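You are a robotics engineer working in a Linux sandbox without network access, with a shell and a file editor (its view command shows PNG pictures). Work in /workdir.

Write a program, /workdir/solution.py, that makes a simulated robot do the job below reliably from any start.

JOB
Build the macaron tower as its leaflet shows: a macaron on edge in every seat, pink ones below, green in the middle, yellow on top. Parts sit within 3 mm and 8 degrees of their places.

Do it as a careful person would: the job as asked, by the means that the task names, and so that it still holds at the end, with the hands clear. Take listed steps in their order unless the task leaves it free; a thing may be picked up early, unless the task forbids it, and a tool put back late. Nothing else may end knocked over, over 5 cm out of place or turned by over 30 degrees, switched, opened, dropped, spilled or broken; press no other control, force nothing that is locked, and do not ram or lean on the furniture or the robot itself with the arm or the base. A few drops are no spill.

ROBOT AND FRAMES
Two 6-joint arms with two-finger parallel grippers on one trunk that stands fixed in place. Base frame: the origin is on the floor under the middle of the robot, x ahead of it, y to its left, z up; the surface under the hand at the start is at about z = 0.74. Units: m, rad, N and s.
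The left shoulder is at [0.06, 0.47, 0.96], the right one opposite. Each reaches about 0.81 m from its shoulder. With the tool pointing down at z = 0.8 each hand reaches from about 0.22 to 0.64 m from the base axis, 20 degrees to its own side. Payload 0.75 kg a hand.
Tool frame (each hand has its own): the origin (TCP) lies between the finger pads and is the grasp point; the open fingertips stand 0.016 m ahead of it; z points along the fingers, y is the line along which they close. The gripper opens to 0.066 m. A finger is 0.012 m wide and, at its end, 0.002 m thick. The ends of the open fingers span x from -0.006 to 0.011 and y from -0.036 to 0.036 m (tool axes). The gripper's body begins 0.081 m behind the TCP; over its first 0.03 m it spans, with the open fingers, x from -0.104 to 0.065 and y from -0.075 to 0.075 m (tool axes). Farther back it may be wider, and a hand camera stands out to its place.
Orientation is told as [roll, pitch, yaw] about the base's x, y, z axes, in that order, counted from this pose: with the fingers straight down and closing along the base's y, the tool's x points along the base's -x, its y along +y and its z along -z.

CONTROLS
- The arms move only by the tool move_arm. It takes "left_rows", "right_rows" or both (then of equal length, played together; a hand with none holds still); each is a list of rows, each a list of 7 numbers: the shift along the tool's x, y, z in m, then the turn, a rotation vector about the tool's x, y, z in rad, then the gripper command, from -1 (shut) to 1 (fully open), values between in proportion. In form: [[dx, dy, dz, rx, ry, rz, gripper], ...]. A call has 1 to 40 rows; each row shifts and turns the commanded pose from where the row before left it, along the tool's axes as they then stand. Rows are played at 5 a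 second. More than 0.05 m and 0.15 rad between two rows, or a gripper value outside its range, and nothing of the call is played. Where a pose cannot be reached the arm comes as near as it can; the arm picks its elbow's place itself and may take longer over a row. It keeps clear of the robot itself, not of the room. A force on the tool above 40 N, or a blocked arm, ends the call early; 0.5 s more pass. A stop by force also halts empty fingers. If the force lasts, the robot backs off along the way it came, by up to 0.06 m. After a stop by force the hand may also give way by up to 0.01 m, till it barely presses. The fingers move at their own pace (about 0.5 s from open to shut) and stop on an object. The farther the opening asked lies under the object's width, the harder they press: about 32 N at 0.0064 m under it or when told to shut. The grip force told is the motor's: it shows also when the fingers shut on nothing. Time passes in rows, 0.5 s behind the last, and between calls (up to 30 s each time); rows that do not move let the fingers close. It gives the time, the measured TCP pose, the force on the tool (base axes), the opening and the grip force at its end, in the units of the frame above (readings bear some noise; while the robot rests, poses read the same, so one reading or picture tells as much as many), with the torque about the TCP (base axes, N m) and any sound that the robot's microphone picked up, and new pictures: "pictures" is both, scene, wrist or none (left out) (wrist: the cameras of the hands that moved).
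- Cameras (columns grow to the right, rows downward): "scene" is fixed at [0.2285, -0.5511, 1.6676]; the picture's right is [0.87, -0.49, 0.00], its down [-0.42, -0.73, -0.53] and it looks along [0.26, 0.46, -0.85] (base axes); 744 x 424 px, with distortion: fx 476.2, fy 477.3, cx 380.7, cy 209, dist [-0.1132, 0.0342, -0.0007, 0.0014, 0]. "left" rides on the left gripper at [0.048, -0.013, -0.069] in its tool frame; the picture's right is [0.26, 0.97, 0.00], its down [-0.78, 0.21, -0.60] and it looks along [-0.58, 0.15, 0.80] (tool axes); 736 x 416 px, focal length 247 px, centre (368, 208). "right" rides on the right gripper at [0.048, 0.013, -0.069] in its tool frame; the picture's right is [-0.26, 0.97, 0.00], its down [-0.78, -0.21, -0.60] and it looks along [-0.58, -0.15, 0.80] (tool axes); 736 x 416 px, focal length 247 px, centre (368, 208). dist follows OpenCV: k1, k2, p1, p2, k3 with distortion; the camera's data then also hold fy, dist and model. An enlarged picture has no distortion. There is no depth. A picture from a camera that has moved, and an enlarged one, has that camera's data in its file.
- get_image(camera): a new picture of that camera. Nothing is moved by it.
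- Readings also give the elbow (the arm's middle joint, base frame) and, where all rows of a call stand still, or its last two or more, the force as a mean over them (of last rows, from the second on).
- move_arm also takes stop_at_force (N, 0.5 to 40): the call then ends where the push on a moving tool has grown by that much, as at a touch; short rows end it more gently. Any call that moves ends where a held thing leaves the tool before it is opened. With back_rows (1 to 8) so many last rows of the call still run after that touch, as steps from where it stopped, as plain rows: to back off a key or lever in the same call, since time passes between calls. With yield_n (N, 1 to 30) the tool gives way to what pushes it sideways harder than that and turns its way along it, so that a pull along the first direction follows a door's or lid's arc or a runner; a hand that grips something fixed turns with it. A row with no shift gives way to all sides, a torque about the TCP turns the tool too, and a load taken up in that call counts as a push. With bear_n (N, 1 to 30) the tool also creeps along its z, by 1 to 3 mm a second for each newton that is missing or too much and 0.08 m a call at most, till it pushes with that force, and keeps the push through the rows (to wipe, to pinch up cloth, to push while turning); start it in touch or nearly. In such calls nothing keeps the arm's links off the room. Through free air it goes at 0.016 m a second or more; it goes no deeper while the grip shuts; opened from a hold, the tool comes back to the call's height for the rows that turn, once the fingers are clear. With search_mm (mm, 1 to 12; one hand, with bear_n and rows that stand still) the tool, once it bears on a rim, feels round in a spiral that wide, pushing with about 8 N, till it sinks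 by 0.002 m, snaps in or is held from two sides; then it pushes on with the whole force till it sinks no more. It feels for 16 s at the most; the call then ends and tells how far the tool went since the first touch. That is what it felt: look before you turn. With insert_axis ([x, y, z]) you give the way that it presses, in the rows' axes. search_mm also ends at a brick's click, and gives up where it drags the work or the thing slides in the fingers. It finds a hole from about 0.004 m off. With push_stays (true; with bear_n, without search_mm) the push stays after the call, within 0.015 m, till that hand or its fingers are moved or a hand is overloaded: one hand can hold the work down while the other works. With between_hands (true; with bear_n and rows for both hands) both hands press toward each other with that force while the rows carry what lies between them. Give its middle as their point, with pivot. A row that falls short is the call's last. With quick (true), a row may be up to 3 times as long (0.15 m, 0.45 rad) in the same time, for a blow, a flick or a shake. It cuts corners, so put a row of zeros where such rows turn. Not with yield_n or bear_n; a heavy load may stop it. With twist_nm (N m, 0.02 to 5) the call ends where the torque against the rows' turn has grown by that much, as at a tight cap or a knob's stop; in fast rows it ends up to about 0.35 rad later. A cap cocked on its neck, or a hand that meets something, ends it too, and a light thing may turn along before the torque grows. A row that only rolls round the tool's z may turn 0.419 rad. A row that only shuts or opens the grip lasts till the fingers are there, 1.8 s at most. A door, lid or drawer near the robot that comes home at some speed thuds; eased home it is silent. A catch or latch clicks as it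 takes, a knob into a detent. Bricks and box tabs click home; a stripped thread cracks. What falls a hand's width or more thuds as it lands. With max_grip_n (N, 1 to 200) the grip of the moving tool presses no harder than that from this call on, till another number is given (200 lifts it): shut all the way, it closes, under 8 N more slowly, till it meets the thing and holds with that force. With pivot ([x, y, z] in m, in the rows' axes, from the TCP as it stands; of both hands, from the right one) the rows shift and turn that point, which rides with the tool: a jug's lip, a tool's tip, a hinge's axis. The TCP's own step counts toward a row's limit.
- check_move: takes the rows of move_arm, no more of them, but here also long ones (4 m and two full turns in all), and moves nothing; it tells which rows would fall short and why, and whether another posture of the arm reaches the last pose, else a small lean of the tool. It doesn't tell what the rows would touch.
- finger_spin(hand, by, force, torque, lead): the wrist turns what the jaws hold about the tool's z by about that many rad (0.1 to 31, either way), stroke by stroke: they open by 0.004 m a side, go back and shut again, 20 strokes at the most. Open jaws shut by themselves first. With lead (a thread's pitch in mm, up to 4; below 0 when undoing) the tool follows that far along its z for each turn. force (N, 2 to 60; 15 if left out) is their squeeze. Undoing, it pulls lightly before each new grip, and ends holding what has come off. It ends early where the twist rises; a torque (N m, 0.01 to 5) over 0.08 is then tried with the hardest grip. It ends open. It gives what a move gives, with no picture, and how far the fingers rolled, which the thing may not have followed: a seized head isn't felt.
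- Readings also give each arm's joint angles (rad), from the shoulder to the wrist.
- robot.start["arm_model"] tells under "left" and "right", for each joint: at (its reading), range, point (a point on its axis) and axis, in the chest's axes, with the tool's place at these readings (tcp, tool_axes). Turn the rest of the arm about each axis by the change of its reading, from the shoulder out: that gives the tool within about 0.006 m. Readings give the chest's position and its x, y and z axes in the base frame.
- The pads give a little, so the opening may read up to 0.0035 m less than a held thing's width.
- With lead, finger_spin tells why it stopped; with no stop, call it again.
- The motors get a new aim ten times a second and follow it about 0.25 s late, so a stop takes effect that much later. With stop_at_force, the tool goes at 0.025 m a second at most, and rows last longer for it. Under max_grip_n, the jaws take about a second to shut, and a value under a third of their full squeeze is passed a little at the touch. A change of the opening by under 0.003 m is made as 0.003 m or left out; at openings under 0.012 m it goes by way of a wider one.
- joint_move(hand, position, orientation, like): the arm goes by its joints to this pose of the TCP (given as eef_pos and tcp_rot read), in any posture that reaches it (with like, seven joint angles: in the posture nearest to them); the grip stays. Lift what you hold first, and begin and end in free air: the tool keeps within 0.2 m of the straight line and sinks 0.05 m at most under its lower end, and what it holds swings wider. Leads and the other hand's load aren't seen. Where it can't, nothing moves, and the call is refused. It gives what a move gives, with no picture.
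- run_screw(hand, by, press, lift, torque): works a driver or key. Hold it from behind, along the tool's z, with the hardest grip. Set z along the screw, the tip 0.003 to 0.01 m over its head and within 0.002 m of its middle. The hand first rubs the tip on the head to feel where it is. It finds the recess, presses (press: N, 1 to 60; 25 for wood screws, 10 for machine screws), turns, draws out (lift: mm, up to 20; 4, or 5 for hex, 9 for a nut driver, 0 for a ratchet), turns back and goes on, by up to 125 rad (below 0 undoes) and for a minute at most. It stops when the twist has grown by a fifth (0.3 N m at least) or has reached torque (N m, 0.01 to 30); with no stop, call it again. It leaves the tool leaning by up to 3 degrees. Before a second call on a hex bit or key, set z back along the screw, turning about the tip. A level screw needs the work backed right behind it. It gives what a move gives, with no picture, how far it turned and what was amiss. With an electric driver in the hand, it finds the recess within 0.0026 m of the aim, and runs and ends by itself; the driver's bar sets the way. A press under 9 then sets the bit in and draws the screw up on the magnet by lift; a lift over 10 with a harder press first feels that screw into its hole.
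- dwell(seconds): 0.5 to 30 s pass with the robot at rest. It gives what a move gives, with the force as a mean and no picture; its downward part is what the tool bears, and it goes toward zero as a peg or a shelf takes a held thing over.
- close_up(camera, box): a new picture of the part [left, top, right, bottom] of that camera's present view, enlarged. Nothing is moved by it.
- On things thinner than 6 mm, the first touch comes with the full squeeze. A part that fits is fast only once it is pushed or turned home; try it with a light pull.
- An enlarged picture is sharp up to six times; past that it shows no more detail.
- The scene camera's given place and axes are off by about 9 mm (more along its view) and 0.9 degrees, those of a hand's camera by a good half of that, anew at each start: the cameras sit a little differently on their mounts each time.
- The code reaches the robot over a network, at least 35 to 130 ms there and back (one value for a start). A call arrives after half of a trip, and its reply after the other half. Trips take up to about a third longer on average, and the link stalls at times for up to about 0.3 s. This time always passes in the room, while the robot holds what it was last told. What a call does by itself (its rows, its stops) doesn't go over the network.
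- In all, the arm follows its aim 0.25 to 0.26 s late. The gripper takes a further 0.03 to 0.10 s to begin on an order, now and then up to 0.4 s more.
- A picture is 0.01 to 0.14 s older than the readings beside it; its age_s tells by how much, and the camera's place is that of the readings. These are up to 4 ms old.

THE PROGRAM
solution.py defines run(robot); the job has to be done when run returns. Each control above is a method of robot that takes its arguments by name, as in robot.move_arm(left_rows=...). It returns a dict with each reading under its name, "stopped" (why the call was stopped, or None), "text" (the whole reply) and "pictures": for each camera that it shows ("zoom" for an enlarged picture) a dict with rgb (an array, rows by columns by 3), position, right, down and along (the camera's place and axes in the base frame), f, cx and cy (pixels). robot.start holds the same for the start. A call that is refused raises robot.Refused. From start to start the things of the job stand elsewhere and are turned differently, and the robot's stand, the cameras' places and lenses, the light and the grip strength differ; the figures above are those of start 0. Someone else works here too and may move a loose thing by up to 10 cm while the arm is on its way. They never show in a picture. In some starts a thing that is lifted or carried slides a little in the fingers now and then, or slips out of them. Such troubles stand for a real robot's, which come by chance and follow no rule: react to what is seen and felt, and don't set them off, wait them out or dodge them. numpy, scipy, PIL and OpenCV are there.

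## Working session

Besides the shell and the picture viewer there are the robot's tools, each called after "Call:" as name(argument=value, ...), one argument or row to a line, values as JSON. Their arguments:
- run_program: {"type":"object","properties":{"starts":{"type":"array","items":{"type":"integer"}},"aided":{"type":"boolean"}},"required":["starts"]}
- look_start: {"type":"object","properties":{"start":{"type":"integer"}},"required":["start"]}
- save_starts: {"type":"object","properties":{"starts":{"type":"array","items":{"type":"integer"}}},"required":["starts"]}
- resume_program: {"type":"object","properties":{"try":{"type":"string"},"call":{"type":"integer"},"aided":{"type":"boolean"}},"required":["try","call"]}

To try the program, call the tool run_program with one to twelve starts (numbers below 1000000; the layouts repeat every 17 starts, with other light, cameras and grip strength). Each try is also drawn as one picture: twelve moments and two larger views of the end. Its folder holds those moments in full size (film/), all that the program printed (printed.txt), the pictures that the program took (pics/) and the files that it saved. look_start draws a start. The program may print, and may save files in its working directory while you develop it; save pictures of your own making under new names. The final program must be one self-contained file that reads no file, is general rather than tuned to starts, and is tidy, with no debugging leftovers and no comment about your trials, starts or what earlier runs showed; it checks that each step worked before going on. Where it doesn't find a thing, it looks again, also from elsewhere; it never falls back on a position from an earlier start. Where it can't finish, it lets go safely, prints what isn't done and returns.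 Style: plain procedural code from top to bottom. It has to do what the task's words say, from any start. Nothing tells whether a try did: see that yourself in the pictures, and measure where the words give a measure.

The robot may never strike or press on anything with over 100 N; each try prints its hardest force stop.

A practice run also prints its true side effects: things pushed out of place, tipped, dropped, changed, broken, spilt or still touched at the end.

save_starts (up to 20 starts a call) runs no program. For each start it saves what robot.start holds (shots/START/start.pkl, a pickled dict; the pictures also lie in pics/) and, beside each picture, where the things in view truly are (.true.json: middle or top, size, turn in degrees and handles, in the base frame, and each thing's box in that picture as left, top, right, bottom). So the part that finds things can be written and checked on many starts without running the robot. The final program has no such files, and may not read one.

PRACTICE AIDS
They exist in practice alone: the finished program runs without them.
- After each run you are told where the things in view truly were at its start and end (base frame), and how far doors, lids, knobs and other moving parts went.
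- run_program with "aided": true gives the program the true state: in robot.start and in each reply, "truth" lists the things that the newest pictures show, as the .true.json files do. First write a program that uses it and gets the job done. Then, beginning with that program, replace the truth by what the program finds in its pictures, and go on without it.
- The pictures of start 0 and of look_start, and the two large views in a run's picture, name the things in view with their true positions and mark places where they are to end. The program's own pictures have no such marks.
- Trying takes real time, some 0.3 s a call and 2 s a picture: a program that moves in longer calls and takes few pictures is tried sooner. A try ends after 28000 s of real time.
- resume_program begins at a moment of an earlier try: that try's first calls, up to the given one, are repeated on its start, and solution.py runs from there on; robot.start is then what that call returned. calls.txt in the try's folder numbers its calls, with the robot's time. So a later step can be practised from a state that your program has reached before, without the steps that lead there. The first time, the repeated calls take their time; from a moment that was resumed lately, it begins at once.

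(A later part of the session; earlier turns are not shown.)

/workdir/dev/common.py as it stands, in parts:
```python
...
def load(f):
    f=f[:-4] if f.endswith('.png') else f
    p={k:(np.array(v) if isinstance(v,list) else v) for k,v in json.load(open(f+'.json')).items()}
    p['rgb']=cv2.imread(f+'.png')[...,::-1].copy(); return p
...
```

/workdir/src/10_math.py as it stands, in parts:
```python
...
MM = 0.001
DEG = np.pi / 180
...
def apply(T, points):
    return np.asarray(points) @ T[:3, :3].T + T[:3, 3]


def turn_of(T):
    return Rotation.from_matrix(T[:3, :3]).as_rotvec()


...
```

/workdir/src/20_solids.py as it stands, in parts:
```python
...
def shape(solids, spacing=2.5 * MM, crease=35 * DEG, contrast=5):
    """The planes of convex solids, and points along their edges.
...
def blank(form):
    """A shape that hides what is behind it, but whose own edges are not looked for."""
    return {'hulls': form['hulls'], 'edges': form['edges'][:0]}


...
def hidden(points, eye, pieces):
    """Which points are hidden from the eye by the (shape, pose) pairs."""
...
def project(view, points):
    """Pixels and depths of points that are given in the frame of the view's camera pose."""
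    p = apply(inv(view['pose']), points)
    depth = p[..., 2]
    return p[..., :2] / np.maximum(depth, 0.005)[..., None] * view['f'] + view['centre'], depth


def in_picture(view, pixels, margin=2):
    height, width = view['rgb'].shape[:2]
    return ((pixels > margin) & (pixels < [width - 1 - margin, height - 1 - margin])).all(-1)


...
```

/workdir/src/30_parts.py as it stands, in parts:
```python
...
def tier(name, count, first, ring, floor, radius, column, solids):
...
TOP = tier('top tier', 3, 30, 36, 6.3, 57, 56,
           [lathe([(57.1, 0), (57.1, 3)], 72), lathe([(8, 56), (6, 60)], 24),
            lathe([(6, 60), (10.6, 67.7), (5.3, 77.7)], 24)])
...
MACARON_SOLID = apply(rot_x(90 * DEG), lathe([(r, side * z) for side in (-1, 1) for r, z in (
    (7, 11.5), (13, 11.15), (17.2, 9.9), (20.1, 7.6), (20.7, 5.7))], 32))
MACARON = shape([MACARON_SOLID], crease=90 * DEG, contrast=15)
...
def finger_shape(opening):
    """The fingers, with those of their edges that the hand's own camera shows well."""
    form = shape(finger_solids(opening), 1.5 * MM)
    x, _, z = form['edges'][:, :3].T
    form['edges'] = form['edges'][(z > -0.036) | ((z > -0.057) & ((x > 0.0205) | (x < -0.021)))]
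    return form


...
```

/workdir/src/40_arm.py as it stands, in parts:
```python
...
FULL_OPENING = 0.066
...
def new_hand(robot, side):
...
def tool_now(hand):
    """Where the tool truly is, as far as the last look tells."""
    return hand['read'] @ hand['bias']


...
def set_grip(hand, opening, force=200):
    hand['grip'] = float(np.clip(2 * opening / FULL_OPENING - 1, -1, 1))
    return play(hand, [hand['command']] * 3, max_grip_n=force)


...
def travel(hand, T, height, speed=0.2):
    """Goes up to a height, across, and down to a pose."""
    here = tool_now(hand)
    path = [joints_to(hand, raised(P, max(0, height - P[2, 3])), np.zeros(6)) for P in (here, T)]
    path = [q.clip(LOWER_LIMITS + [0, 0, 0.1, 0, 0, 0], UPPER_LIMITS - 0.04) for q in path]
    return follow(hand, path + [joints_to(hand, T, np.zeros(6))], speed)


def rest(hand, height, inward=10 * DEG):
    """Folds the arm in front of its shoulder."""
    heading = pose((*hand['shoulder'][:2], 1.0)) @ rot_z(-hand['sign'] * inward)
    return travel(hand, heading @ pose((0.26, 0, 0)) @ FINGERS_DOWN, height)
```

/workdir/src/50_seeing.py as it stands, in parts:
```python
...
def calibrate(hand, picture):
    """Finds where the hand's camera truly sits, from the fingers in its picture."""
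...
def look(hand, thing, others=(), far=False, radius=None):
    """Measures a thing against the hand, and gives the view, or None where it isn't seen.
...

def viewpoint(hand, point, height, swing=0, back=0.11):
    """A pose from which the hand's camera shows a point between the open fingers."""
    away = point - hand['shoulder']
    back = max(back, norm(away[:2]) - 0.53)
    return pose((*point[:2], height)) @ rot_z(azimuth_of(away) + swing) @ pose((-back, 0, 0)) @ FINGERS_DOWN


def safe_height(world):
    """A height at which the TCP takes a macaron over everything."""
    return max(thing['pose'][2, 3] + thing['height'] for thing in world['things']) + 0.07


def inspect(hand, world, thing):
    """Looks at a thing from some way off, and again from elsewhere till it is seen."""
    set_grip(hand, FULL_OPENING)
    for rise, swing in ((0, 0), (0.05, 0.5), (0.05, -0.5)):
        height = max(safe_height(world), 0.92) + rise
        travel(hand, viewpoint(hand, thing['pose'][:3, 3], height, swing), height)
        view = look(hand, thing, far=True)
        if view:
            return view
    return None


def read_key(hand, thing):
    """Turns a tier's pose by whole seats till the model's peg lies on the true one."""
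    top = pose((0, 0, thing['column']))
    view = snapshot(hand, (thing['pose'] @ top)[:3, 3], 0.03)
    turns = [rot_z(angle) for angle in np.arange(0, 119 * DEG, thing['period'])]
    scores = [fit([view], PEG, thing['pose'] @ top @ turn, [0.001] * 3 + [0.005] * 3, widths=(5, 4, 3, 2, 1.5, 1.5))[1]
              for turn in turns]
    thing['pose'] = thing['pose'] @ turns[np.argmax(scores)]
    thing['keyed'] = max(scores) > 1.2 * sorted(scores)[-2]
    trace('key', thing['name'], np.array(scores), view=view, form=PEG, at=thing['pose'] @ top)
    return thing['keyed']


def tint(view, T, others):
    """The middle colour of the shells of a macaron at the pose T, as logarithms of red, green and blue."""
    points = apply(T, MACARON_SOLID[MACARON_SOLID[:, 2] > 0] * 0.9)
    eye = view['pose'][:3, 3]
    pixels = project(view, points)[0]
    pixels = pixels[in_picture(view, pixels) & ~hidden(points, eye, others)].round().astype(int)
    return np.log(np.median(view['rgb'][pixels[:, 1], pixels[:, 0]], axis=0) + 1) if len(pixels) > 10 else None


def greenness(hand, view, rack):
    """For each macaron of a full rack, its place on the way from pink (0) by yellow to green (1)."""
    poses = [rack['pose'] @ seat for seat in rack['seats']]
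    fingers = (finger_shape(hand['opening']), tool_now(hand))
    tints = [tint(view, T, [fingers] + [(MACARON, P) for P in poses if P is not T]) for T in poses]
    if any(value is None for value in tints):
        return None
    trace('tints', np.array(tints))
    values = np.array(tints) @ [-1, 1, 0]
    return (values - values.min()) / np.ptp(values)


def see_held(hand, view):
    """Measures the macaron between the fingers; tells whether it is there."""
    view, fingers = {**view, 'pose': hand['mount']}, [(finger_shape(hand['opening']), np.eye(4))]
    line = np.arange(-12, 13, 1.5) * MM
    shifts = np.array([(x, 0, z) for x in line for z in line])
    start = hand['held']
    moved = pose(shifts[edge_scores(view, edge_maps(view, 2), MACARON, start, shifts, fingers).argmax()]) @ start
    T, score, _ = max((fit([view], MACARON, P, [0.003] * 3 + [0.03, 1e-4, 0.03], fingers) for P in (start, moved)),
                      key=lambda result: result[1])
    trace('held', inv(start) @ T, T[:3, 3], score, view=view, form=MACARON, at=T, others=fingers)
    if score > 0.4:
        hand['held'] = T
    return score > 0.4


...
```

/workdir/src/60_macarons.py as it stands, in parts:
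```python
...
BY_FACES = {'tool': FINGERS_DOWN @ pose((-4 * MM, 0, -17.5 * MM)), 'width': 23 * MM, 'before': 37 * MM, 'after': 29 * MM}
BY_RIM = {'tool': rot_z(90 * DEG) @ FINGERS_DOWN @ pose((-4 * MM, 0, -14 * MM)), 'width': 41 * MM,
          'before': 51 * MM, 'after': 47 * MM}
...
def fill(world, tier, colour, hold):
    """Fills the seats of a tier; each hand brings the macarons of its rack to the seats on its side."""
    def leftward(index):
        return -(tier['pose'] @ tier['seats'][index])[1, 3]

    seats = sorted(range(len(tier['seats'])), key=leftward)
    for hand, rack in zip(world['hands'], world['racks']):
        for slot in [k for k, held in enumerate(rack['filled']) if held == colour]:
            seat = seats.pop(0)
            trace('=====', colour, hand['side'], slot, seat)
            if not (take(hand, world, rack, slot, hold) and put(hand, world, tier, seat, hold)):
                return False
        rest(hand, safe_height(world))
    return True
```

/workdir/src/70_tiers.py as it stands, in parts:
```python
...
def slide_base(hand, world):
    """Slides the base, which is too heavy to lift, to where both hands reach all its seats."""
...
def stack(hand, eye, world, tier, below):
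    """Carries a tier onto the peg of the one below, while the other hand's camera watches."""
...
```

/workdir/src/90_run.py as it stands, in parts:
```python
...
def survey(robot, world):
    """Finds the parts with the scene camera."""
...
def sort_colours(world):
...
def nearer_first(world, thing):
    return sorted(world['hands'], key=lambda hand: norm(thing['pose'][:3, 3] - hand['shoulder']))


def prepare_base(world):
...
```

```bash
cd /workdir && cat src/70_tiers.py src/90_run.py dev/trace.py dev/build.sh dev/show.py dev/common.py dev/layouts.py
```

```text
# ---------------------------------------------------------------- moving the base and the tiers

COLUMN_WIDTH = 28 * MM


def column_grasps(hand, thing):
    """Tool poses on a tier's column in its own frame, each with a penalty."""
    facing = azimuth_of(thing['pose'][:3, 3] - hand['shoulder']) - yaw_of(thing['pose'])
    return [(pose((0, 0, thing['column'] - 10 * MM)) @ rot_z(facing + swing) @ rot_y(-tilt) @ FINGERS_DOWN
             @ pose((-4 * MM, 0, -2 * MM)), 0.3 * tilt ** 2 + 0.1 * swing ** 2)
            for tilt in np.arange(0, 66, 5) * DEG for swing in np.arange(-60, 61, 15) * DEG]


def grip_column(hand, world, thing, grasp):
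    set_grip(hand, 54 * MM)
    way = -(thing['pose'] @ grasp)[:3, 2]
    if not (travel(hand, pose(0.06 * way) @ thing['pose'] @ grasp, safe_height(world))
            and home_in(hand, thing, lambda view: thing['pose'] @ grasp, 0.025 * way)):
        return False
    set_grip(hand, 0, 25)
    trace('grip', hand['opening'])
    return holds(hand, COLUMN_WIDTH)


def leave_column(hand):
    glide(hand, tool_now(hand), learn=False)
    set_grip(hand, 54 * MM)
    return back_off(hand, -tool_now(hand)[:3, 2], (0.02, 0.06))


def building_place(world):
    """The place nearest to both shoulders to which the base can slide without touching anything."""
    base = world['base']
    start = base['pose'][:3, 3]
    around = np.vstack([apply(thing['pose'], thing['shape']['edges'][:, :3])[:, :2]
                        for thing in world['things'] if thing is not base])
    least = min(base['radius'] + 0.02, norm(around - start[:2]).min() - 2 * MM)

    def free(place):
        return all(norm(around - (start + t * (place - start))[:2]).min() > least for t in np.linspace(0, 1, 20))

    places = [start] + [np.array([x, y, TABLE]) for x in np.arange(0.33, 0.7, 0.01) for y in np.arange(-0.2, 0.2, 0.01)]
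    places.sort(key=lambda place: max(norm(place - hand['shoulder']) for hand in world['hands']))
    return next(place for place in places if free(place))


def slide_base(hand, world):
    """Slides the base, which is too heavy to lift, to where both hands reach all its seats."""
    base = world['base']
    place = building_place(world)
    if norm(place - base['pose'][:3, 3]) < 0.02:
        return True
    grasps = column_grasps(hand, base)
    ways = [([base['pose'] @ grasp, pose(place - base['pose'][:3, 3]) @ base['pose'] @ grasp], penalty)
            for grasp, penalty in grasps]
    if grip_column(hand, world, base, grasps[best_way(hand, ways, 54 * MM, [])][0]):
        start, shift = tool_now(hand), building_place(world) - base['pose'][:3, 3]
        path = [joints_to(hand, pose(t * shift) @ start) for t in np.linspace(0, 1, int(norm(shift) / 0.04) + 2)[1:]]
        follow(hand, path, 0.03, learn=False)
        trace('slid', shift, (tool_now(hand) - start)[:3, 3], hand['reply']['stopped'], hand['reply'][hand['side'] + '_force'])
        move_group(base, pose((tool_now(hand) - start)[:3, 3] * [1, 1, 0]) @ base['pose'])
    leave_column(hand)
    return False


def watch(eye, hand, below, tier):
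    """Measures from the other hand how the carried tier stands over the one below."""
    carrier = (hand_shape(hand['opening']), tool_now(hand))
    expected = tool_now(hand) @ hand['carries']
    view = look(eye, below, [carrier, (tier['shape'], expected)], radius=0.11)
    if not view:
        return False
    others = [carrier, (finger_shape(eye['opening']), tool_now(eye))]
    T, score = locate(view, tier['shape'], expected, 0.021, np.array([-6, 0, 6]) * DEG, others, (-0.009, -0.003, 0.003, 0.009))
    trace('watch', inv(expected) @ T, score, view=view, form=tier['shape'], at=T, others=others)
    if score > WELL_SEEN:
        hand['carries'] = inv(tool_now(hand)) @ T
    return score > WELL_SEEN


def stack(hand, eye, world, tier, below):
    """Carries a tier onto the peg of the one below, while the other hand's camera watches."""
    if not (inspect(hand, world, tier) and (tier['name'] == TOP['name'] or read_key(hand, tier))):
        return False
    keys = [pose((0, 0, below['column'])) @ rot_z(k * 120 * DEG) for k in range(3)]
    choices = [(grasp, key, penalty) for grasp, penalty in column_grasps(hand, tier) for key in keys]
    ways = [([raised(T @ grasp, height) for T in (tier['pose'], below['pose'] @ key) for height in (0, 0.04)], penalty)
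            for grasp, key, penalty in choices]
    grasp, key, _ = choices[best_way(hand, ways, 54 * MM, pieces_of([t for t in world['things'] if t is not tier]))]
    if not grip_column(hand, world, tier, grasp):
        return False
    hand['carries'] = inv(tool_now(hand)) @ tier['pose']
    back_off(hand, np.array([0, 0, 1]), (0.015, 0.04))
    set_grip(eye, FULL_OPENING)
    travel(eye, viewpoint(eye, below['pose'][:3, 3], below['pose'][2, 3] + 0.17, 0, 0.25), safe_height(world))
    look(eye, below, far=True, radius=0.13)
    travel(hand, raised(below['pose'] @ key, 0.035) @ inv(hand['carries']), safe_height(world) + 0.02, 0.15)
    for attempt in range(5):
        if not watch(eye, hand, below, tier):
            return False
        end = below['pose'] @ key @ inv(hand['carries'])
        miss = inv(raised(below['pose'] @ key, 0.016)) @ tool_now(hand) @ hand['carries']
        trace('miss', miss)
        line_up(hand, raised(end, 0.016), end, 0.7 * MM)
        if norm(miss[:3, 3]) < 2.5 * MM and norm(turn_of(miss)) < 1.5 * DEG:
            break
    for height in (0.011, 0.006, 0.0):
        glide(hand, raised(end, height), learn=height > 0.01)
        trace('down', inv(raised(end, height)) @ tool_now(hand), hand['reply'][hand['side'] + '_force'])
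        watch(eye, hand, below, tier)
        trace('off', inv(below['pose'] @ key) @ tool_now(hand) @ hand['carries'])
    leave_column(hand)
    rest(hand, safe_height(world) + 0.07)
    hand['carries'] = inv(tool_now(hand)) @ below['pose'] @ key
    watch(eye, hand, below, tier)
    trace('off', inv(below['pose'] @ key) @ tool_now(hand) @ hand['carries'])
    tier.update(pose=below['pose'] @ key, group=below['group'])
    below['group'].append(tier)
    rest(eye, safe_height(world))
    return True


# ---------------------------------------------------------------- the job

def survey(robot, world):
    """Finds the parts with the scene camera."""
    for hand in world['hands']:
        rest(hand, 1.0, 65 * DEG)
    view = view_of(robot.get_image(camera='scene')['pictures']['scene'])
    things = []
    for kind, form, middle, reach in ((RACK, FULL_RACK, (0.5, 0.28), 0.28), (RACK, FULL_RACK, (0.5, -0.28), 0.28),
                                      (BASE, BASE['shape'], (0.55, 0), 0.28), (MIDDLE, MIDDLE['shape'], (0.6, 0), 0.49),
                                      (TOP, TOP['shape'], (0.6, 0), 0.49)):
        T = find_in_scene(robot, view, kind, form, middle, reach)
        if T is None:
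            return False
        things.append(new_thing(kind, T))
    world.update(things=things, racks=things[:2], base=things[2], middle=things[3], top=things[4])
    for hand in world['hands']:
        rest(hand, 1.0)
    return True


def sort_colours(world):
    values = []
    for hand, rack in zip(world['hands'], world['racks']):
        rack['filled'] = ['unknown'] * 9
        view = inspect(hand, world, rack)
        values += list(greenness(hand, view, rack))
        rest(hand, safe_height(world))
    trace('greenness', np.sort(values))
    colours = np.array(['pink'] * 9 + ['yellow'] * 3 + ['green'] * 6)[np.argsort(np.argsort(values))].tolist()
    world['racks'][0]['filled'], world['racks'][1]['filled'] = colours[:9], colours[9:]
    return True


def nearer_first(world, thing):
    return sorted(world['hands'], key=lambda hand: norm(thing['pose'][:3, 3] - hand['shoulder']))


def prepare_base(world):
    base = world['base']
    hand = nearer_first(world, base)[0]
    for _ in range(3):
        if inspect(hand, world, base) and slide_base(hand, world):
            break
    read_key(hand, base)
    rest(hand, safe_height(world))
    return True


def run(robot):
    world = {'hands': [new_hand(robot, side) for side in ('left', 'right')]}
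    for hand in world['hands']:
        calibrate(hand, robot.start['pictures'][hand['side']])
    steps = [('finding the parts', lambda: survey(robot, world)),
             ('sorting the macarons', lambda: sort_colours(world)),
             ('the base', lambda: prepare_base(world)),
             ('the pink macarons', lambda: fill(world, world['base'], 'pink', BY_FACES)),
             ('the middle tier', lambda: stack(*nearer_first(world, world['middle']), world, world['middle'], world['base'])),
             ('the green macarons', lambda: fill(world, world['middle'], 'green', BY_FACES)),
             ('the top tier', lambda: stack(*nearer_first(world, world['top']), world, world['top'], world['middle'])),
             ('the yellow macarons', lambda: fill(world, world['top'], 'yellow', BY_RIM))]
    for number, (name, step) in enumerate(steps):
        trace('#####', name)
        if not step():
            print('Not done:', ', '.join(name for name, _ in steps[number:]))
            return
    print('The tower is built.')


# ---- development only
import pickle, time, os
np.set_printoptions(precision=3, suppress=True, linewidth=200)
_T = {'n': 0, 'calls': 0, 'clock': 0, 'truth': None, 't0': time.time()}
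def _fmt(x):
    if isinstance(x, np.ndarray) and x.shape == (4, 4):
        return '[%s | %s]' % (' '.join('%.1f' % v for v in x[:3, 3] * 1e3), ' '.join('%.1f' % v for v in turn_of(x) / DEG))
    if isinstance(x, (float, np.floating)): return '%.4g' % x
    return str(x).replace('\n', '')
def trace(*a, view=None, form=None, at=None, others=()):
    tag = ''
    if view is not None:
        _T['n'] += 1; tag = 'v%03d' % _T['n']
        at = a[2] if at is None else at
        with open(tag + '.pkl', 'wb') as f:
            small = lambda F: {'hulls': [(p.astype(np.float32), m, r) for p, m, r in F['hulls']], 'edges': F['edges'].astype(np.float32)}
            pickle.dump(dict(jpg=cv2.imencode('.png', view['rgb'])[1], view={k: view[k] for k in ('pose', 'f', 'centre')}, form=small(form), at=at, others=[(small(blank(F)), T) for F, T in others], what=str(a[:2])), f)
    print('%4d %4.0fs' % (_T['calls'], _T['clock']), *map(_fmt, a), tag, flush=True)
class _Spy:
    def __init__(s, r): s.r = r; s.start = r.start; s.Refused = r.Refused
    def __getattr__(s, n):
        def f(**k):
            _T['calls'] += 1
            r = getattr(s.r, n)(**k); _T['clock'] = r.get('clock', _T['clock'])
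            if r.get('truth'): _T['truth'] = r['truth']
            extra = [l for l in r['text'].split('\n') if l and not l.startswith(('clock', 'left_', 'right_', 'chest', 'left joints', 'right joints'))]
            if n == 'move_arm' and (extra or r['stopped']): trace('!!!', r['stopped'], extra)
            return r
        return f
_run = run
def run(robot):
    _run(_Spy(robot)); print('real %.0f s, cpu %.0f s' % (time.time() - _T['t0'], time.process_time()))
#!/bin/bash
cd /workdir; cat src/*.py dev/trace.py "$@" > solution.py; python3 -m py_compile solution.py
from common import *
def loadv(run,n):
    d=pickle.load(open(f'/workdir/runs/{run}/v{int(n):03d}.pkl','rb')); d['view']['rgb']=cv2.imdecode(d['jpg'],1); return d
if __name__=='__main__':
    ims=[]; k=float(os.environ.get('K',1)); cols=int(os.environ.get('C',2))
    for n in sys.argv[2:]:
        d=loadv(sys.argv[1],n); v=d['view']; v['rgb']=(255*(v['rgb']/255.)**0.75).astype(np.uint8)
        im=draw(v,[(d['form'],d['at'])] if not os.environ.get('RAW') else [],d['others'],k=k); im=cv2.resize(im,(int(736*k),int(416*k))) if im.shape[1]!=int(736*k) or im.shape[0]!=int(416*k) else im
        cv2.putText(im,n,(5,20),0,0.7,(255,255,255),2); ims.append(im)
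    while len(ims)%cols: ims.append(ims[0]*0)
    cv2.imwrite('/tmp/m.png',np.vstack([np.hstack(ims[i:i+cols]) for i in range(0,len(ims),cols)]))
import json,pickle,glob,sys,os,time
sys.path.insert(0,'/workdir/dev')
from mont import mont
def _load_src(upto=99):
    return ''.join(open(f).read() for f in sorted(glob.glob('/workdir/src/*.py')) if int(os.path.basename(f)[:2])<=upto)
def trace(*a,**k): pass
exec(compile(_load_src(),'src','exec'),globals())
np.set_printoptions(precision=3,suppress=True,linewidth=170)
def load(f):
    f=f[:-4] if f.endswith('.png') else f
    p={k:(np.array(v) if isinstance(v,list) else v) for k,v in json.load(open(f+'.json')).items()}
    p['rgb']=cv2.imread(f+'.png')[...,::-1].copy(); return p
def draw(view,things,others=(),k=1.0,img=None,col=(0,0,255)):
    im=cv2.resize(view['rgb'][...,::-1],None,fx=k,fy=k,interpolation=cv2.INTER_CUBIC) if img is None else img
    for i,(form,T) in enumerate(things):
        p=outline(view,form,T,[*others,*things[:i],*things[i+1:]])[:,:3]
        for u in (project(view,apply(T,p))[0]+0.5)*k-0.5: cv2.circle(im,(int(round(u[0])),int(round(u[1]))),1 if k>1.6 else 0,col,-1)
    return im
def six(T): return np.r_[T[:3,3]*1e3,turn_of(T)/DEG]
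from common import *
def layout(s):
    th=[]
    for f in glob.glob(f'/workdir/shots/{s}/pics/*.true.json'): th+=json.load(open(f))['things']
    out={}
    for t in th:
        if t['name'] in('tower base','middle tier','top tier'): out[t['name']]=(*t['centre'][:2],t['yaw'])
        if t['name']=='macaron rack': out['L' if t['centre'][1]>0 else 'R']=(*t['centre'][:2],t['yaw'])
    out['mac']=sorted({(*t['centre'][:2],t['yaw']) for t in th if t['name']=='macaron'})
    out['names']={t['name'] for t in th}
    return out
if __name__=='__main__':
    ims=[]
    for s in range(17):
        L=layout(s); print(s,{k:v for k,v in L.items() if k not in('mac','names')},len(L['mac']))
        p=load(f'/workdir/shots/{s}/pics/000_scene'); v=view_of(p); print('   cam',v['pose'][:3,3])
        X,Y=np.meshgrid(np.arange(1.0,0.05,-0.0025),np.arange(0.65,-0.65,-0.0025),indexing='ij')
        px=project(v,np.dstack([X,Y,0*X+0.74]))[0].astype(np.float32)
        im=cv2.remap(v['rgb'][...,::-1],px,None,cv2.INTER_LINEAR)
        for x in (0.2,): cv2.line(im,(0,int((1-x)/0.0025)),(600,int((1-x)/0.0025)),(0,255,0),1)
        cv2.circle(im,(260,int((1-0.34)/0.0025)),43,(0,0,255),1)
        cv2.putText(im,str(s),(5,20),0,0.7,(255,255,255),2); ims.append(im)
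    ims.append(ims[0]*0)
    cv2.imwrite('/tmp/r1.png',np.vstack([np.hstack(ims[i:i+3]) for i in range(0,9,3)]))
    cv2.imwrite('/tmp/r2.png',np.vstack([np.hstack(ims[i:i+3]) for i in range(9,18,3)]))
```

```bash
cd /workdir && cat runs/014_start4/printed.txt | cut -c1-250 && cd dev && K=1.3 C=1 python3 show.py 014_start4 6 7
```

```text
   0    0s calibrate left [1.0 -3.6 7.2 | 0.0 0.3 -0.2] 0.7177 
   0    0s calibrate right [0.2 -0.8 -0.1 | -0.2 -0.4 0.3] 0.7856 
   0    0s ##### finding the parts 
   4    9s scene rack [427.2 247.0 722.1 | -1.1 -0.0 -11.2] 0.6408 0.7727 v001
   5    9s scene rack [441.2 -285.7 729.4 | -1.4 -0.1 8.8] 0.7504 0.7113 v002
   6    9s scene base [542.4 8.6 723.1 | -1.0 -0.1 -19.0] 0.682 0.6436 v003
   7    9s scene middle tier [747.8 236.9 719.4 | -1.1 -0.2 -30.7] 0.7028 0.7096 v004
   8    9s scene top tier [621.0 -248.9 727.4 | -1.0 -0.2 -11.1] 0.7128 0.7306 v005
  10   51s ##### sorting the macarons 
  13   55s look rack [-13.6 23.3 1.0 | 0.5 -0.1 1.1] 0.6806 v006
  13   55s tints [[4.828 4.212 4.357] [4.63  4.771 4.27 ] [4.984 4.407 4.575] [4.489 4.477 3.98 ] [4.898 4.297 4.437] [4.92  4.762 4.069] [4.5   4.511 4.007] [4.905 4.324 4.466] [4.848 4.263 4.437]] 
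  17   65s look rack [-5.7 14.9 -2.0 | 0.4 2.2 -2.7] 0.7703 v007
Traceback (most recent call last):
  File "solution.py", line 1060, in run
    _run(_Spy(robot)); print('real %.0f s, cpu %.0f s' % (time.time() - _T['t0'], time.process_time()))
    ~~~~^^^^^^^^^^^^^
  File "solution.py", line 1023, in run
    if not step():
           ~~~~^^
  File "solution.py", line 1014, in <lambda>
    ('sorting the macarons', lambda: sort_colours(world)),
                                     ~~~~~~~~~~~~^^^^^^^
  File "solution.py", line 986, in sort_colours
    values += list(greenness(hand, view, rack))
              ~~~~^^^^^^^^^^^^^^^^^^^^^^^^^^^^^
TypeError: 'NoneType' object is not iterable
```

View /tmp/m.png

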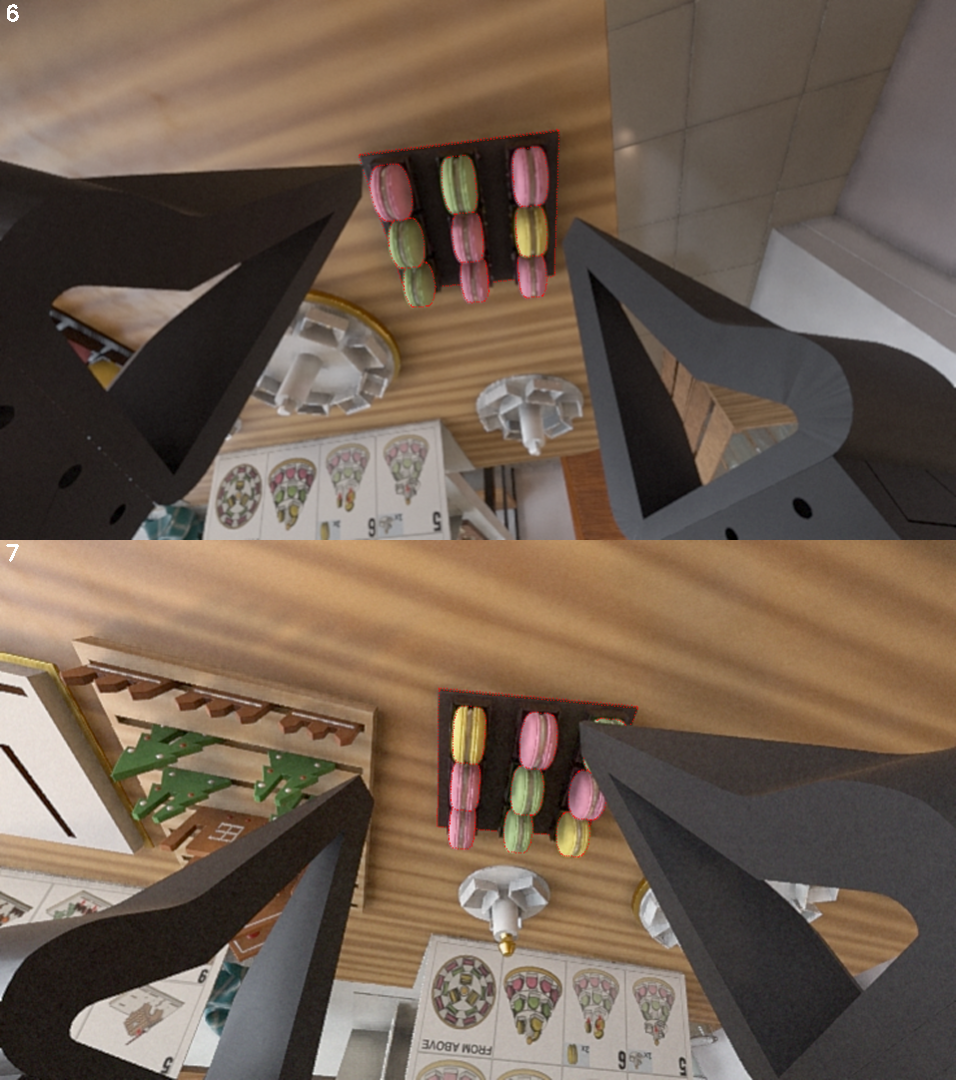

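```bash
cd /workdir && python3 - <<'EOF'
import re
p='src/50_seeing.py'; s=open(p).read()
a=s.index('def inspect('); b=s.index('def read_key(')
s=s[:a]+'''def inspect(hand, world, thing, enough=lambda view: True):
    """Looks at a thing from some way off, and again from elsewhere till it is seen well enough."""
    set_grip(hand, FULL_OPENING)
    for rise, swing, back in ((0.03, 0, 0), (0, 0.3, 0.17), (0.04, -0.4, 0.15), (0.06, 0, 0.22)):
        height = max(safe_height(world), 0.92) + rise
        travel(hand, viewpoint(hand, thing['pose'][:3, 3], height, swing, back), height)
        view = look(hand, thing, far=True)
        if view and enough(view):
            return True
    return False


'''+s[b:]
s=s.replace("def viewpoint(hand, point, height, swing=0, back=0.11):","def viewpoint(hand, point, height, swing, back):")
a=s.index('def tint('); b=s.index('def see_held(')
s=s[:a]+'''def tint(view, T, others):
    """The colour of the shells of a macaron at the pose T, as logarithms of red, green and blue, or None."""
    points = apply(T, MACARON_SOLID[(MACARON_SOLID[:, 2] > 0) & (abs(MACARON_SOLID[:, 1]) > 7 * MM)] * 0.95)
    pixels = project(view, points)[0]
    pixels = pixels[in_picture(view, pixels) & ~hidden(points, view['pose'][:3, 3], others)].round().astype(int)
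    if len(pixels) < 30:
        return None
    colours = view['rgb'][pixels[:, 1], pixels[:, 0]].astype(float)
    return np.log(np.median(colours[colours.sum(1) >= np.median(colours.sum(1))], axis=0) + 1)


def read_tints(hand, view, rack, tints):
    """Notes the colours of those macarons of a full rack that the view shows; tells whether all are known."""
    poses = [rack['pose'] @ seat for seat in rack['seats']]
    fingers = (finger_shape(hand['opening']), tool_now(hand))
    for k, T in enumerate(poses):
        if tints[k] is None:
            tints[k] = tint(view, T, [fingers] + [(MACARON, P) for P in poses if P is not T])
    return all(value is not None for value in tints)


'''+s[b:]
open(p,'w').write(s)

p='src/90_run.py'; s=open(p).read()
a=s.index('def sort_colours('); b=s.index('def nearer_first(')
s=s[:a]+'''def sort_colours(world):
    """Tells the macarons' colours apart; the pink ones of each rack set the balance of its camera."""
    shades = []
    for hand, rack in zip(world['hands'], world['racks']):
        rack['filled'], tints = ['unknown'] * 9, [None] * 9
        if not inspect(hand, world, rack, lambda view: read_tints(hand, view, rack, tints)):
            return False
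        rest(hand, safe_height(world))
        shade = np.array(tints) @ [[-1, 1.5], [1, -0.5], [0, -1]]
        shades += list(shade - shade[shade[:, 0] < shade[:, 0].min() + 0.2].mean(0))
    greenness, yellowness = np.array(shades).T
    trace('shades', greenness, yellowness)
    colours = np.full(18, 'green', object)
    colours[np.argsort(greenness)[:9]] = 'pink'
    colours[np.argsort(-yellowness + 9 * (colours == 'pink'))[:3]] = 'yellow'
    world['racks'][0]['filled'], world['racks'][1]['filled'] = list(colours[:9]), list(colours[9:])
    return True


'''+s[b:]
s=s.replace('''    for _ in range(3):
        if inspect(hand, world, base) and slide_base(hand, world):
            break
    read_key(hand, base)
''','''    for _ in range(3):
        if inspect(hand, world, base) and slide_base(hand, world):
            break
    inspect(hand, world, base, lambda view: read_key(hand, base))
''')
a=s.index('def run(')
s=s[:a]+'''def build(world):
    steps = [('finding the parts', lambda: survey(world)),
             ('sorting the macarons', lambda: sort_colours(world)),
             ('the base', lambda: prepare_base(world)),
             ('the pink macarons', lambda: fill(world, world['base'], 'pink', BY_FACES)),
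             ('the middle tier', lambda: stack(*nearer_first(world, world['middle']), world, world['middle'], world['base'])),
             ('the green macarons', lambda: fill(world, world['middle'], 'green', BY_FACES)),
             ('the top tier', lambda: stack(*nearer_first(world, world['top']), world, world['top'], world['middle'])),
             ('the yellow macarons', lambda: fill(world, world['top'], 'yellow', BY_RIM))]
    for number, (name, step) in enumerate(steps):
        if number < world.get('step', 0): continue  # trace
        world['step'] = number  # trace
        trace('#####', name, world=world)
        if not step():
            print('Not done:', ', '.join(name for name, _ in steps[number:]))
            return
    print('The tower is built.')


def run(robot):
    world = {'robot': robot, 'hands': [new_hand(robot, side) for side in ('left', 'right')]}
    for hand in world['hands']:
        calibrate(hand, robot.start['pictures'][hand['side']])
    build(world)
'''
s=s.replace('''def survey(robot, world):
    """Finds the parts with the scene camera."""
''','''def survey(world):
    """Finds the parts with the scene camera."""
    robot = world['robot']
''')
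open(p,'w').write(s)

p='src/70_tiers.py'; s=open(p).read()
s=s.replace("""if not (inspect(hand, world, tier) and (tier['name'] == TOP['name'] or read_key(hand, tier))):""","""if not inspect(hand, world, tier, lambda view: tier['name'] == TOP['name'] or read_key(hand, tier)):""")
open(p,'w').write(s)

p='src/60_macarons.py'; s=open(p).read()
s=s.replace("""    seats = sorted(range(len(tier['seats'])), key=leftward)
""","""    seats = sorted((k for k, held in enumerate(tier['filled']) if not held), key=leftward)
""").replace("trace('=====', colour, hand['side'], slot, seat)","trace('=====', colour, hand['side'], slot, seat, world=world)")
open(p,'w').write(s)
EOF
cat > dev/trace.py <<'EOF'


# ---- development only
import pickle, time, os, zlib, base64
np.set_printoptions(precision=3, suppress=True, linewidth=200)
_T = {'n': 0, 'calls': 0, 'clock': 0, 'truth': None, 't0': time.time()}
_RESUME = None
def _fmt(x):
    if isinstance(x, np.ndarray) and x.shape == (4, 4):
        return '[%s | %s]' % (' '.join('%.1f' % v for v in x[:3, 3] * 1e3), ' '.join('%.1f' % v for v in turn_of(x) / DEG))
    if isinstance(x, (float, np.floating)): return '%.4g' % x
    return str(x).replace('\n', '')
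class _Pk(pickle.Pickler):
    def persistent_id(s, o):
        if isinstance(o, _Spy): return 'robot'
        for k in ('BASE', 'MIDDLE', 'TOP', 'RACK'):
            for f in ('shape', 'seats'):
                if o is globals()[k][f]: return k + ' ' + f
        if isinstance(o, np.ndarray) and o.ndim == 3 and o.dtype == np.uint8: return 'img %d %d' % o.shape[:2]
def trace(*a, view=None, form=None, at=None, others=(), world=None):
    tag = ''
    if world is not None:
        with open('ck%04d.pkl' % _T['calls'], 'wb') as f: _Pk(f).dump(world)
    if view is not None:
        _T['n'] += 1; tag = 'v%03d' % _T['n']
        at = a[2] if at is None else at
        with open(tag + '.pkl', 'wb') as f:
            small = lambda F: {'hulls': [(p.astype(np.float32), m, r) for p, m, r in F['hulls']], 'edges': F['edges'].astype(np.float32)}
            f.write(zlib.compress(pickle.dumps(dict(jpg=cv2.imencode('.png', view['rgb'])[1], view={k: view[k] for k in ('pose', 'f', 'centre')}, form=small(form), at=at, others=[(small(blank(F)), T) for F, T in others], what=str(a[:2]), truth=_T['truth'])), 1))
    print('%4d %4.0fs' % (_T['calls'], _T['clock']), *map(_fmt, a), tag, flush=True)
class _Spy:
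    def __init__(s, r): s.r = r; s.start = r.start; s.Refused = r.Refused
    def __getattr__(s, n):
        def f(**k):
            _T['calls'] += 1
            r = getattr(s.r, n)(**k); _T['clock'] = r.get('clock', _T['clock'])
            if r.get('truth'): _T['truth'] = r['truth']
            extra = [l for l in r['text'].split('\n') if l and not l.startswith(('clock', 'left_', 'right_', 'chest', 'left joints', 'right joints'))]
            if n == 'move_arm' and (extra or r['stopped']): trace('!!!', r['stopped'], extra)
            return r
        return f
_run = run
def run(robot):
    spy = _Spy(robot)
    if _RESUME:
        import io
        class U(pickle.Unpickler):
            def persistent_load(s, p):
                p = p.split()
                return spy if p[0] == 'robot' else np.zeros((int(p[1]), int(p[2]), 3), np.uint8) if p[0] == 'img' else globals()[p[0]][p[1]]
        _T['calls'] = _RESUME[0]
        globals().get('_experiment', build)(U(io.BytesIO(zlib.decompress(base64.b64decode(_RESUME[1])))).load())
    else: _run(spy)
    print('real %.0f s, cpu %.0f s' % (time.time() - _T['t0'], time.process_time()))
EOF
cat > dev/resume.sh <<'EOF'
#!/bin/bash
# resume.sh RUN CALL [extra files]
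cd /workdir; R=$1; C=$2; shift 2
python3 -c "
import zlib,base64
print('_RESUME = (%d, %r)'%($C, base64.b64encode(zlib.compress(open('runs/$R/ck%04d.pkl'%$C,'rb').read()))))" > /tmp/resume_blob.py
dev/build.sh /tmp/resume_blob.py "$@"
EOF
chmod +x dev/resume.sh
python3 - <<'EOF'
p='/workdir/dev/show.py'; s=open(p).read()
s=s.replace("d=pickle.load(open(f'/workdir/runs/{run}/v{int(n):03d}.pkl','rb'));","import zlib; b=open(glob.glob(f'/workdir/runs/{run}*/v{int(n):03d}.pkl')[0],'rb').read(); d=pickle.loads(zlib.decompress(b) if b[0]==0x78 else b);")
open(p,'w').write(s)
EOF
dev/build.sh; df -h /workdir | tail -1
```

```text
/dev/vda        252G  1.7G   80G   3% /
```

Call:
run_program(
  starts=[4],
  aided=true,
)

```text
start 4: the program ran to its end; ended at 166 s after 69 calls; force stops 0; side effects: tower pink2 is still touched; picture: runs/015_start4/film.png
truly, at the start (base frame, m): tower base middle [0.535, 0.028, 0.78], turned 102.0 degrees; middle tier middle [0.739, 0.259, 0.774], turned 90.0 degrees; top tier middle [0.616, -0.228, 0.779], turned -131.0 degrees; macaron middle [0.384, 0.33, 0.768], turned 169.0 degrees; macaron middle [0.364, 0.228, 0.768], turned 169.0 degrees; macaron middle [0.419, 0.271, 0.768], turned 169.0 degrees; macaron middle [0.474, 0.313, 0.768], turned 169.0 degrees; macaron middle [0.464, 0.262, 0.768], turned 169.0 degrees; macaron middle [0.392, -0.273, 0.768], turned -170.0 degrees; macaron middle [0.428, -0.214, 0.768], turned -170.0 degrees; macaron middle [0.446, -0.316, 0.768], turned -170.0 degrees; macaron middle [0.491, -0.309, 0.768], turned -170.0 degrees; macaron middle [0.374, 0.279, 0.768], turned 169.0 degrees; macaron middle [0.41, 0.22, 0.768], turned 169.0 degrees; macaron middle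 [0.455, 0.211, 0.768], turned 169.0 degrees; macaron middle [0.383, -0.222, 0.768], turned -170.0 degrees
truly, at the end (base frame, m): tower base middle [0.348, 0.006, 0.78], turned 110.0 degrees; middle tier middle [0.739, 0.259, 0.774], turned 90.0 degrees; top tier middle [0.616, -0.228, 0.779], turned -131.0 degrees; macaron middle [0.335, 0.079, 0.825], turned 100.0 degrees; macaron middle [0.392, -0.273, 0.768], turned -170.0 degrees; macaron middle [0.428, -0.214, 0.768], turned -170.0 degrees; macaron middle [0.446, -0.316, 0.768], turned -170.0 degrees; macaron middle [0.491, -0.309, 0.768], turned -170.0 degrees; macaron middle [0.41, 0.22, 0.768], turned 169.0 degrees; macaron middle [0.455, 0.211, 0.768], turned 169.0 degrees; macaron middle [0.383, -0.222, 0.768], turned -170.0 degrees; macaron middle [0.437, -0.265, 0.768], turned -170.0 degrees; macaron middle [0.482, -0.258, 0.768], turned -170.0 degrees; macaron middle [0.4, -0.324, 0.768], turned -170.0 degrees; macaron middle [0.474, -0.206, 0.768], turned -170.0 degrees; macaron rack middle [0.419, 0.271, 0.749], turned -101.0 degrees
   0    0s calibrate left [1.0 -3.6 7.2 | 0.0 0.3 -0.2] 0.7177 
   0    0s calibrate right [0.2 -0.8 -0.1 | -0.2 -0.4 0.3] 0.7856 
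   0    0s ##### finding the parts 
   4    9s scene rack [427.2 247.0 722.1 | -1.1 -0.0 -11.2] 0.6417 0.7737 v001
   5    9s scene rack [441.2 -285.7 729.4 | -1.4 -0.1 8.8] 0.7504 0.7113 v002
   6    9s scene base [542.4 8.6 723.1 | -1.0 -0.1 -19.0] 0.6833 0.6441 v003
   7    9s scene middle tier [748.0 237.3 719.1 | -1.1 -0.2 -30.7] 0.7033 0.7115 v004
   8    9s scene top tier [621.0 -248.9 727.5 | -1.0 -0.2 -11.0] 0.7138 0.7361 v005
  10   52s ##### sorting the macarons 
  13   56s look rack [-13.1 22.5 0.7 | 0.8 0.1 1.1] 0.7243 v006
  17   68s look rack [-8.2 21.5 1.7 | 1.1 2.3 -2.4] 0.8023 v007
  18   74s shades [ 0.045  0.59  -0.043  0.563  0.013  0.352  0.58   0.032 -0.046  0.364 -0.024  0.53   0.017  0.524 -0.035  0.042  0.55   0.317] [-0.041 -0.331  0.047 -0.295 -0.019  0.332 -0.322 -0.034  0.048  0.174  0.031 -0.224 -0.017 -0.271  0.028 -0.043 -0.316  0.327] 
  18   74s ##### the base 
  21   79s look base [-12.9 11.7 0.9 | -0.9 -0.8 0.0] 0.6686 v008
  21   79s way 0.4083 
  24   86s look base [1.1 3.1 0.9 | 0.3 -0.2 -0.0] 0.6689 v009
  24   86s miss [-2.2 -5.7 -28.4 | 0.9 0.3 -0.3] 
  29   93s look base [0.1 0.3 0.0 | 0.3 0.4 -0.0] 0.6404 v010
  29   93s miss [3.0 -0.3 2.6 | 0.1 0.0 -0.1] 
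  34   99s look base [-0.1 -0.2 -0.4 | 0.4 0.6 0.1] 0.6236 v011
  34   99s miss [0.1 0.1 -0.5 | 0.0 -0.7 0.3] 
  39  107s end [-0.4 0.3 -1.0 | 0.0 -0.0 -0.0] 
  40  108s grip 0.0289 
  42  118s slid [-0.205 -0.029  0.   ] [-0.188 -0.016 -0.011] None [9.6, -4.9, -0.6] 
  49  128s look base [3.2 -8.5 1.5 | 0.1 0.3 9.4] 0.5682 v012
  52  133s look base [0.4 0.4 -0.9 | -1.1 -0.6 -0.9] 0.6845 v013
  53  133s key base [0.687 0.246 0.226] v014
  54  141s ##### the pink macarons 
  54  141s ===== pink left 0 2 
  54  141s way 0.2672 
  57  146s look rack [-2.8 2.9 -0.0 | 0.3 0.2 0.9] 0.6596 v015
  57  146s miss [-0.9 -2.1 -25.5 | 0.2 -0.5 0.8] 
  60  150s look rack [-0.3 0.2 0.5 | -0.2 0.1 -0.1] 0.6473 v016
  60  150s miss [0.2 -1.0 0.9 | -0.2 -0.1 0.3] 
  64  155s end [-0.1 -0.7 -0.8 | 0.0 -0.0 0.1] 
  65  157s grip 0.0224 
  67  160s way 0.3725 
  69  166s look base [1.0 -0.8 -1.2 | 0.2 -0.1 -0.9] 0.6644 v017
  69  166s held [0.2 -0.0 0.2 | -0.9 -0.0 0.2] [ 0.004 -0.     0.017] 0.3877 v018
Not done: the pink macarons, the middle tier, the green macarons, the top tier, the yellow macarons
real 175 s, cpu 63 s
```

```bash
cd /workdir/dev && K=1.3 C=2 python3 show.py 015 12 14 17 18
```

```text
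(no output)
```

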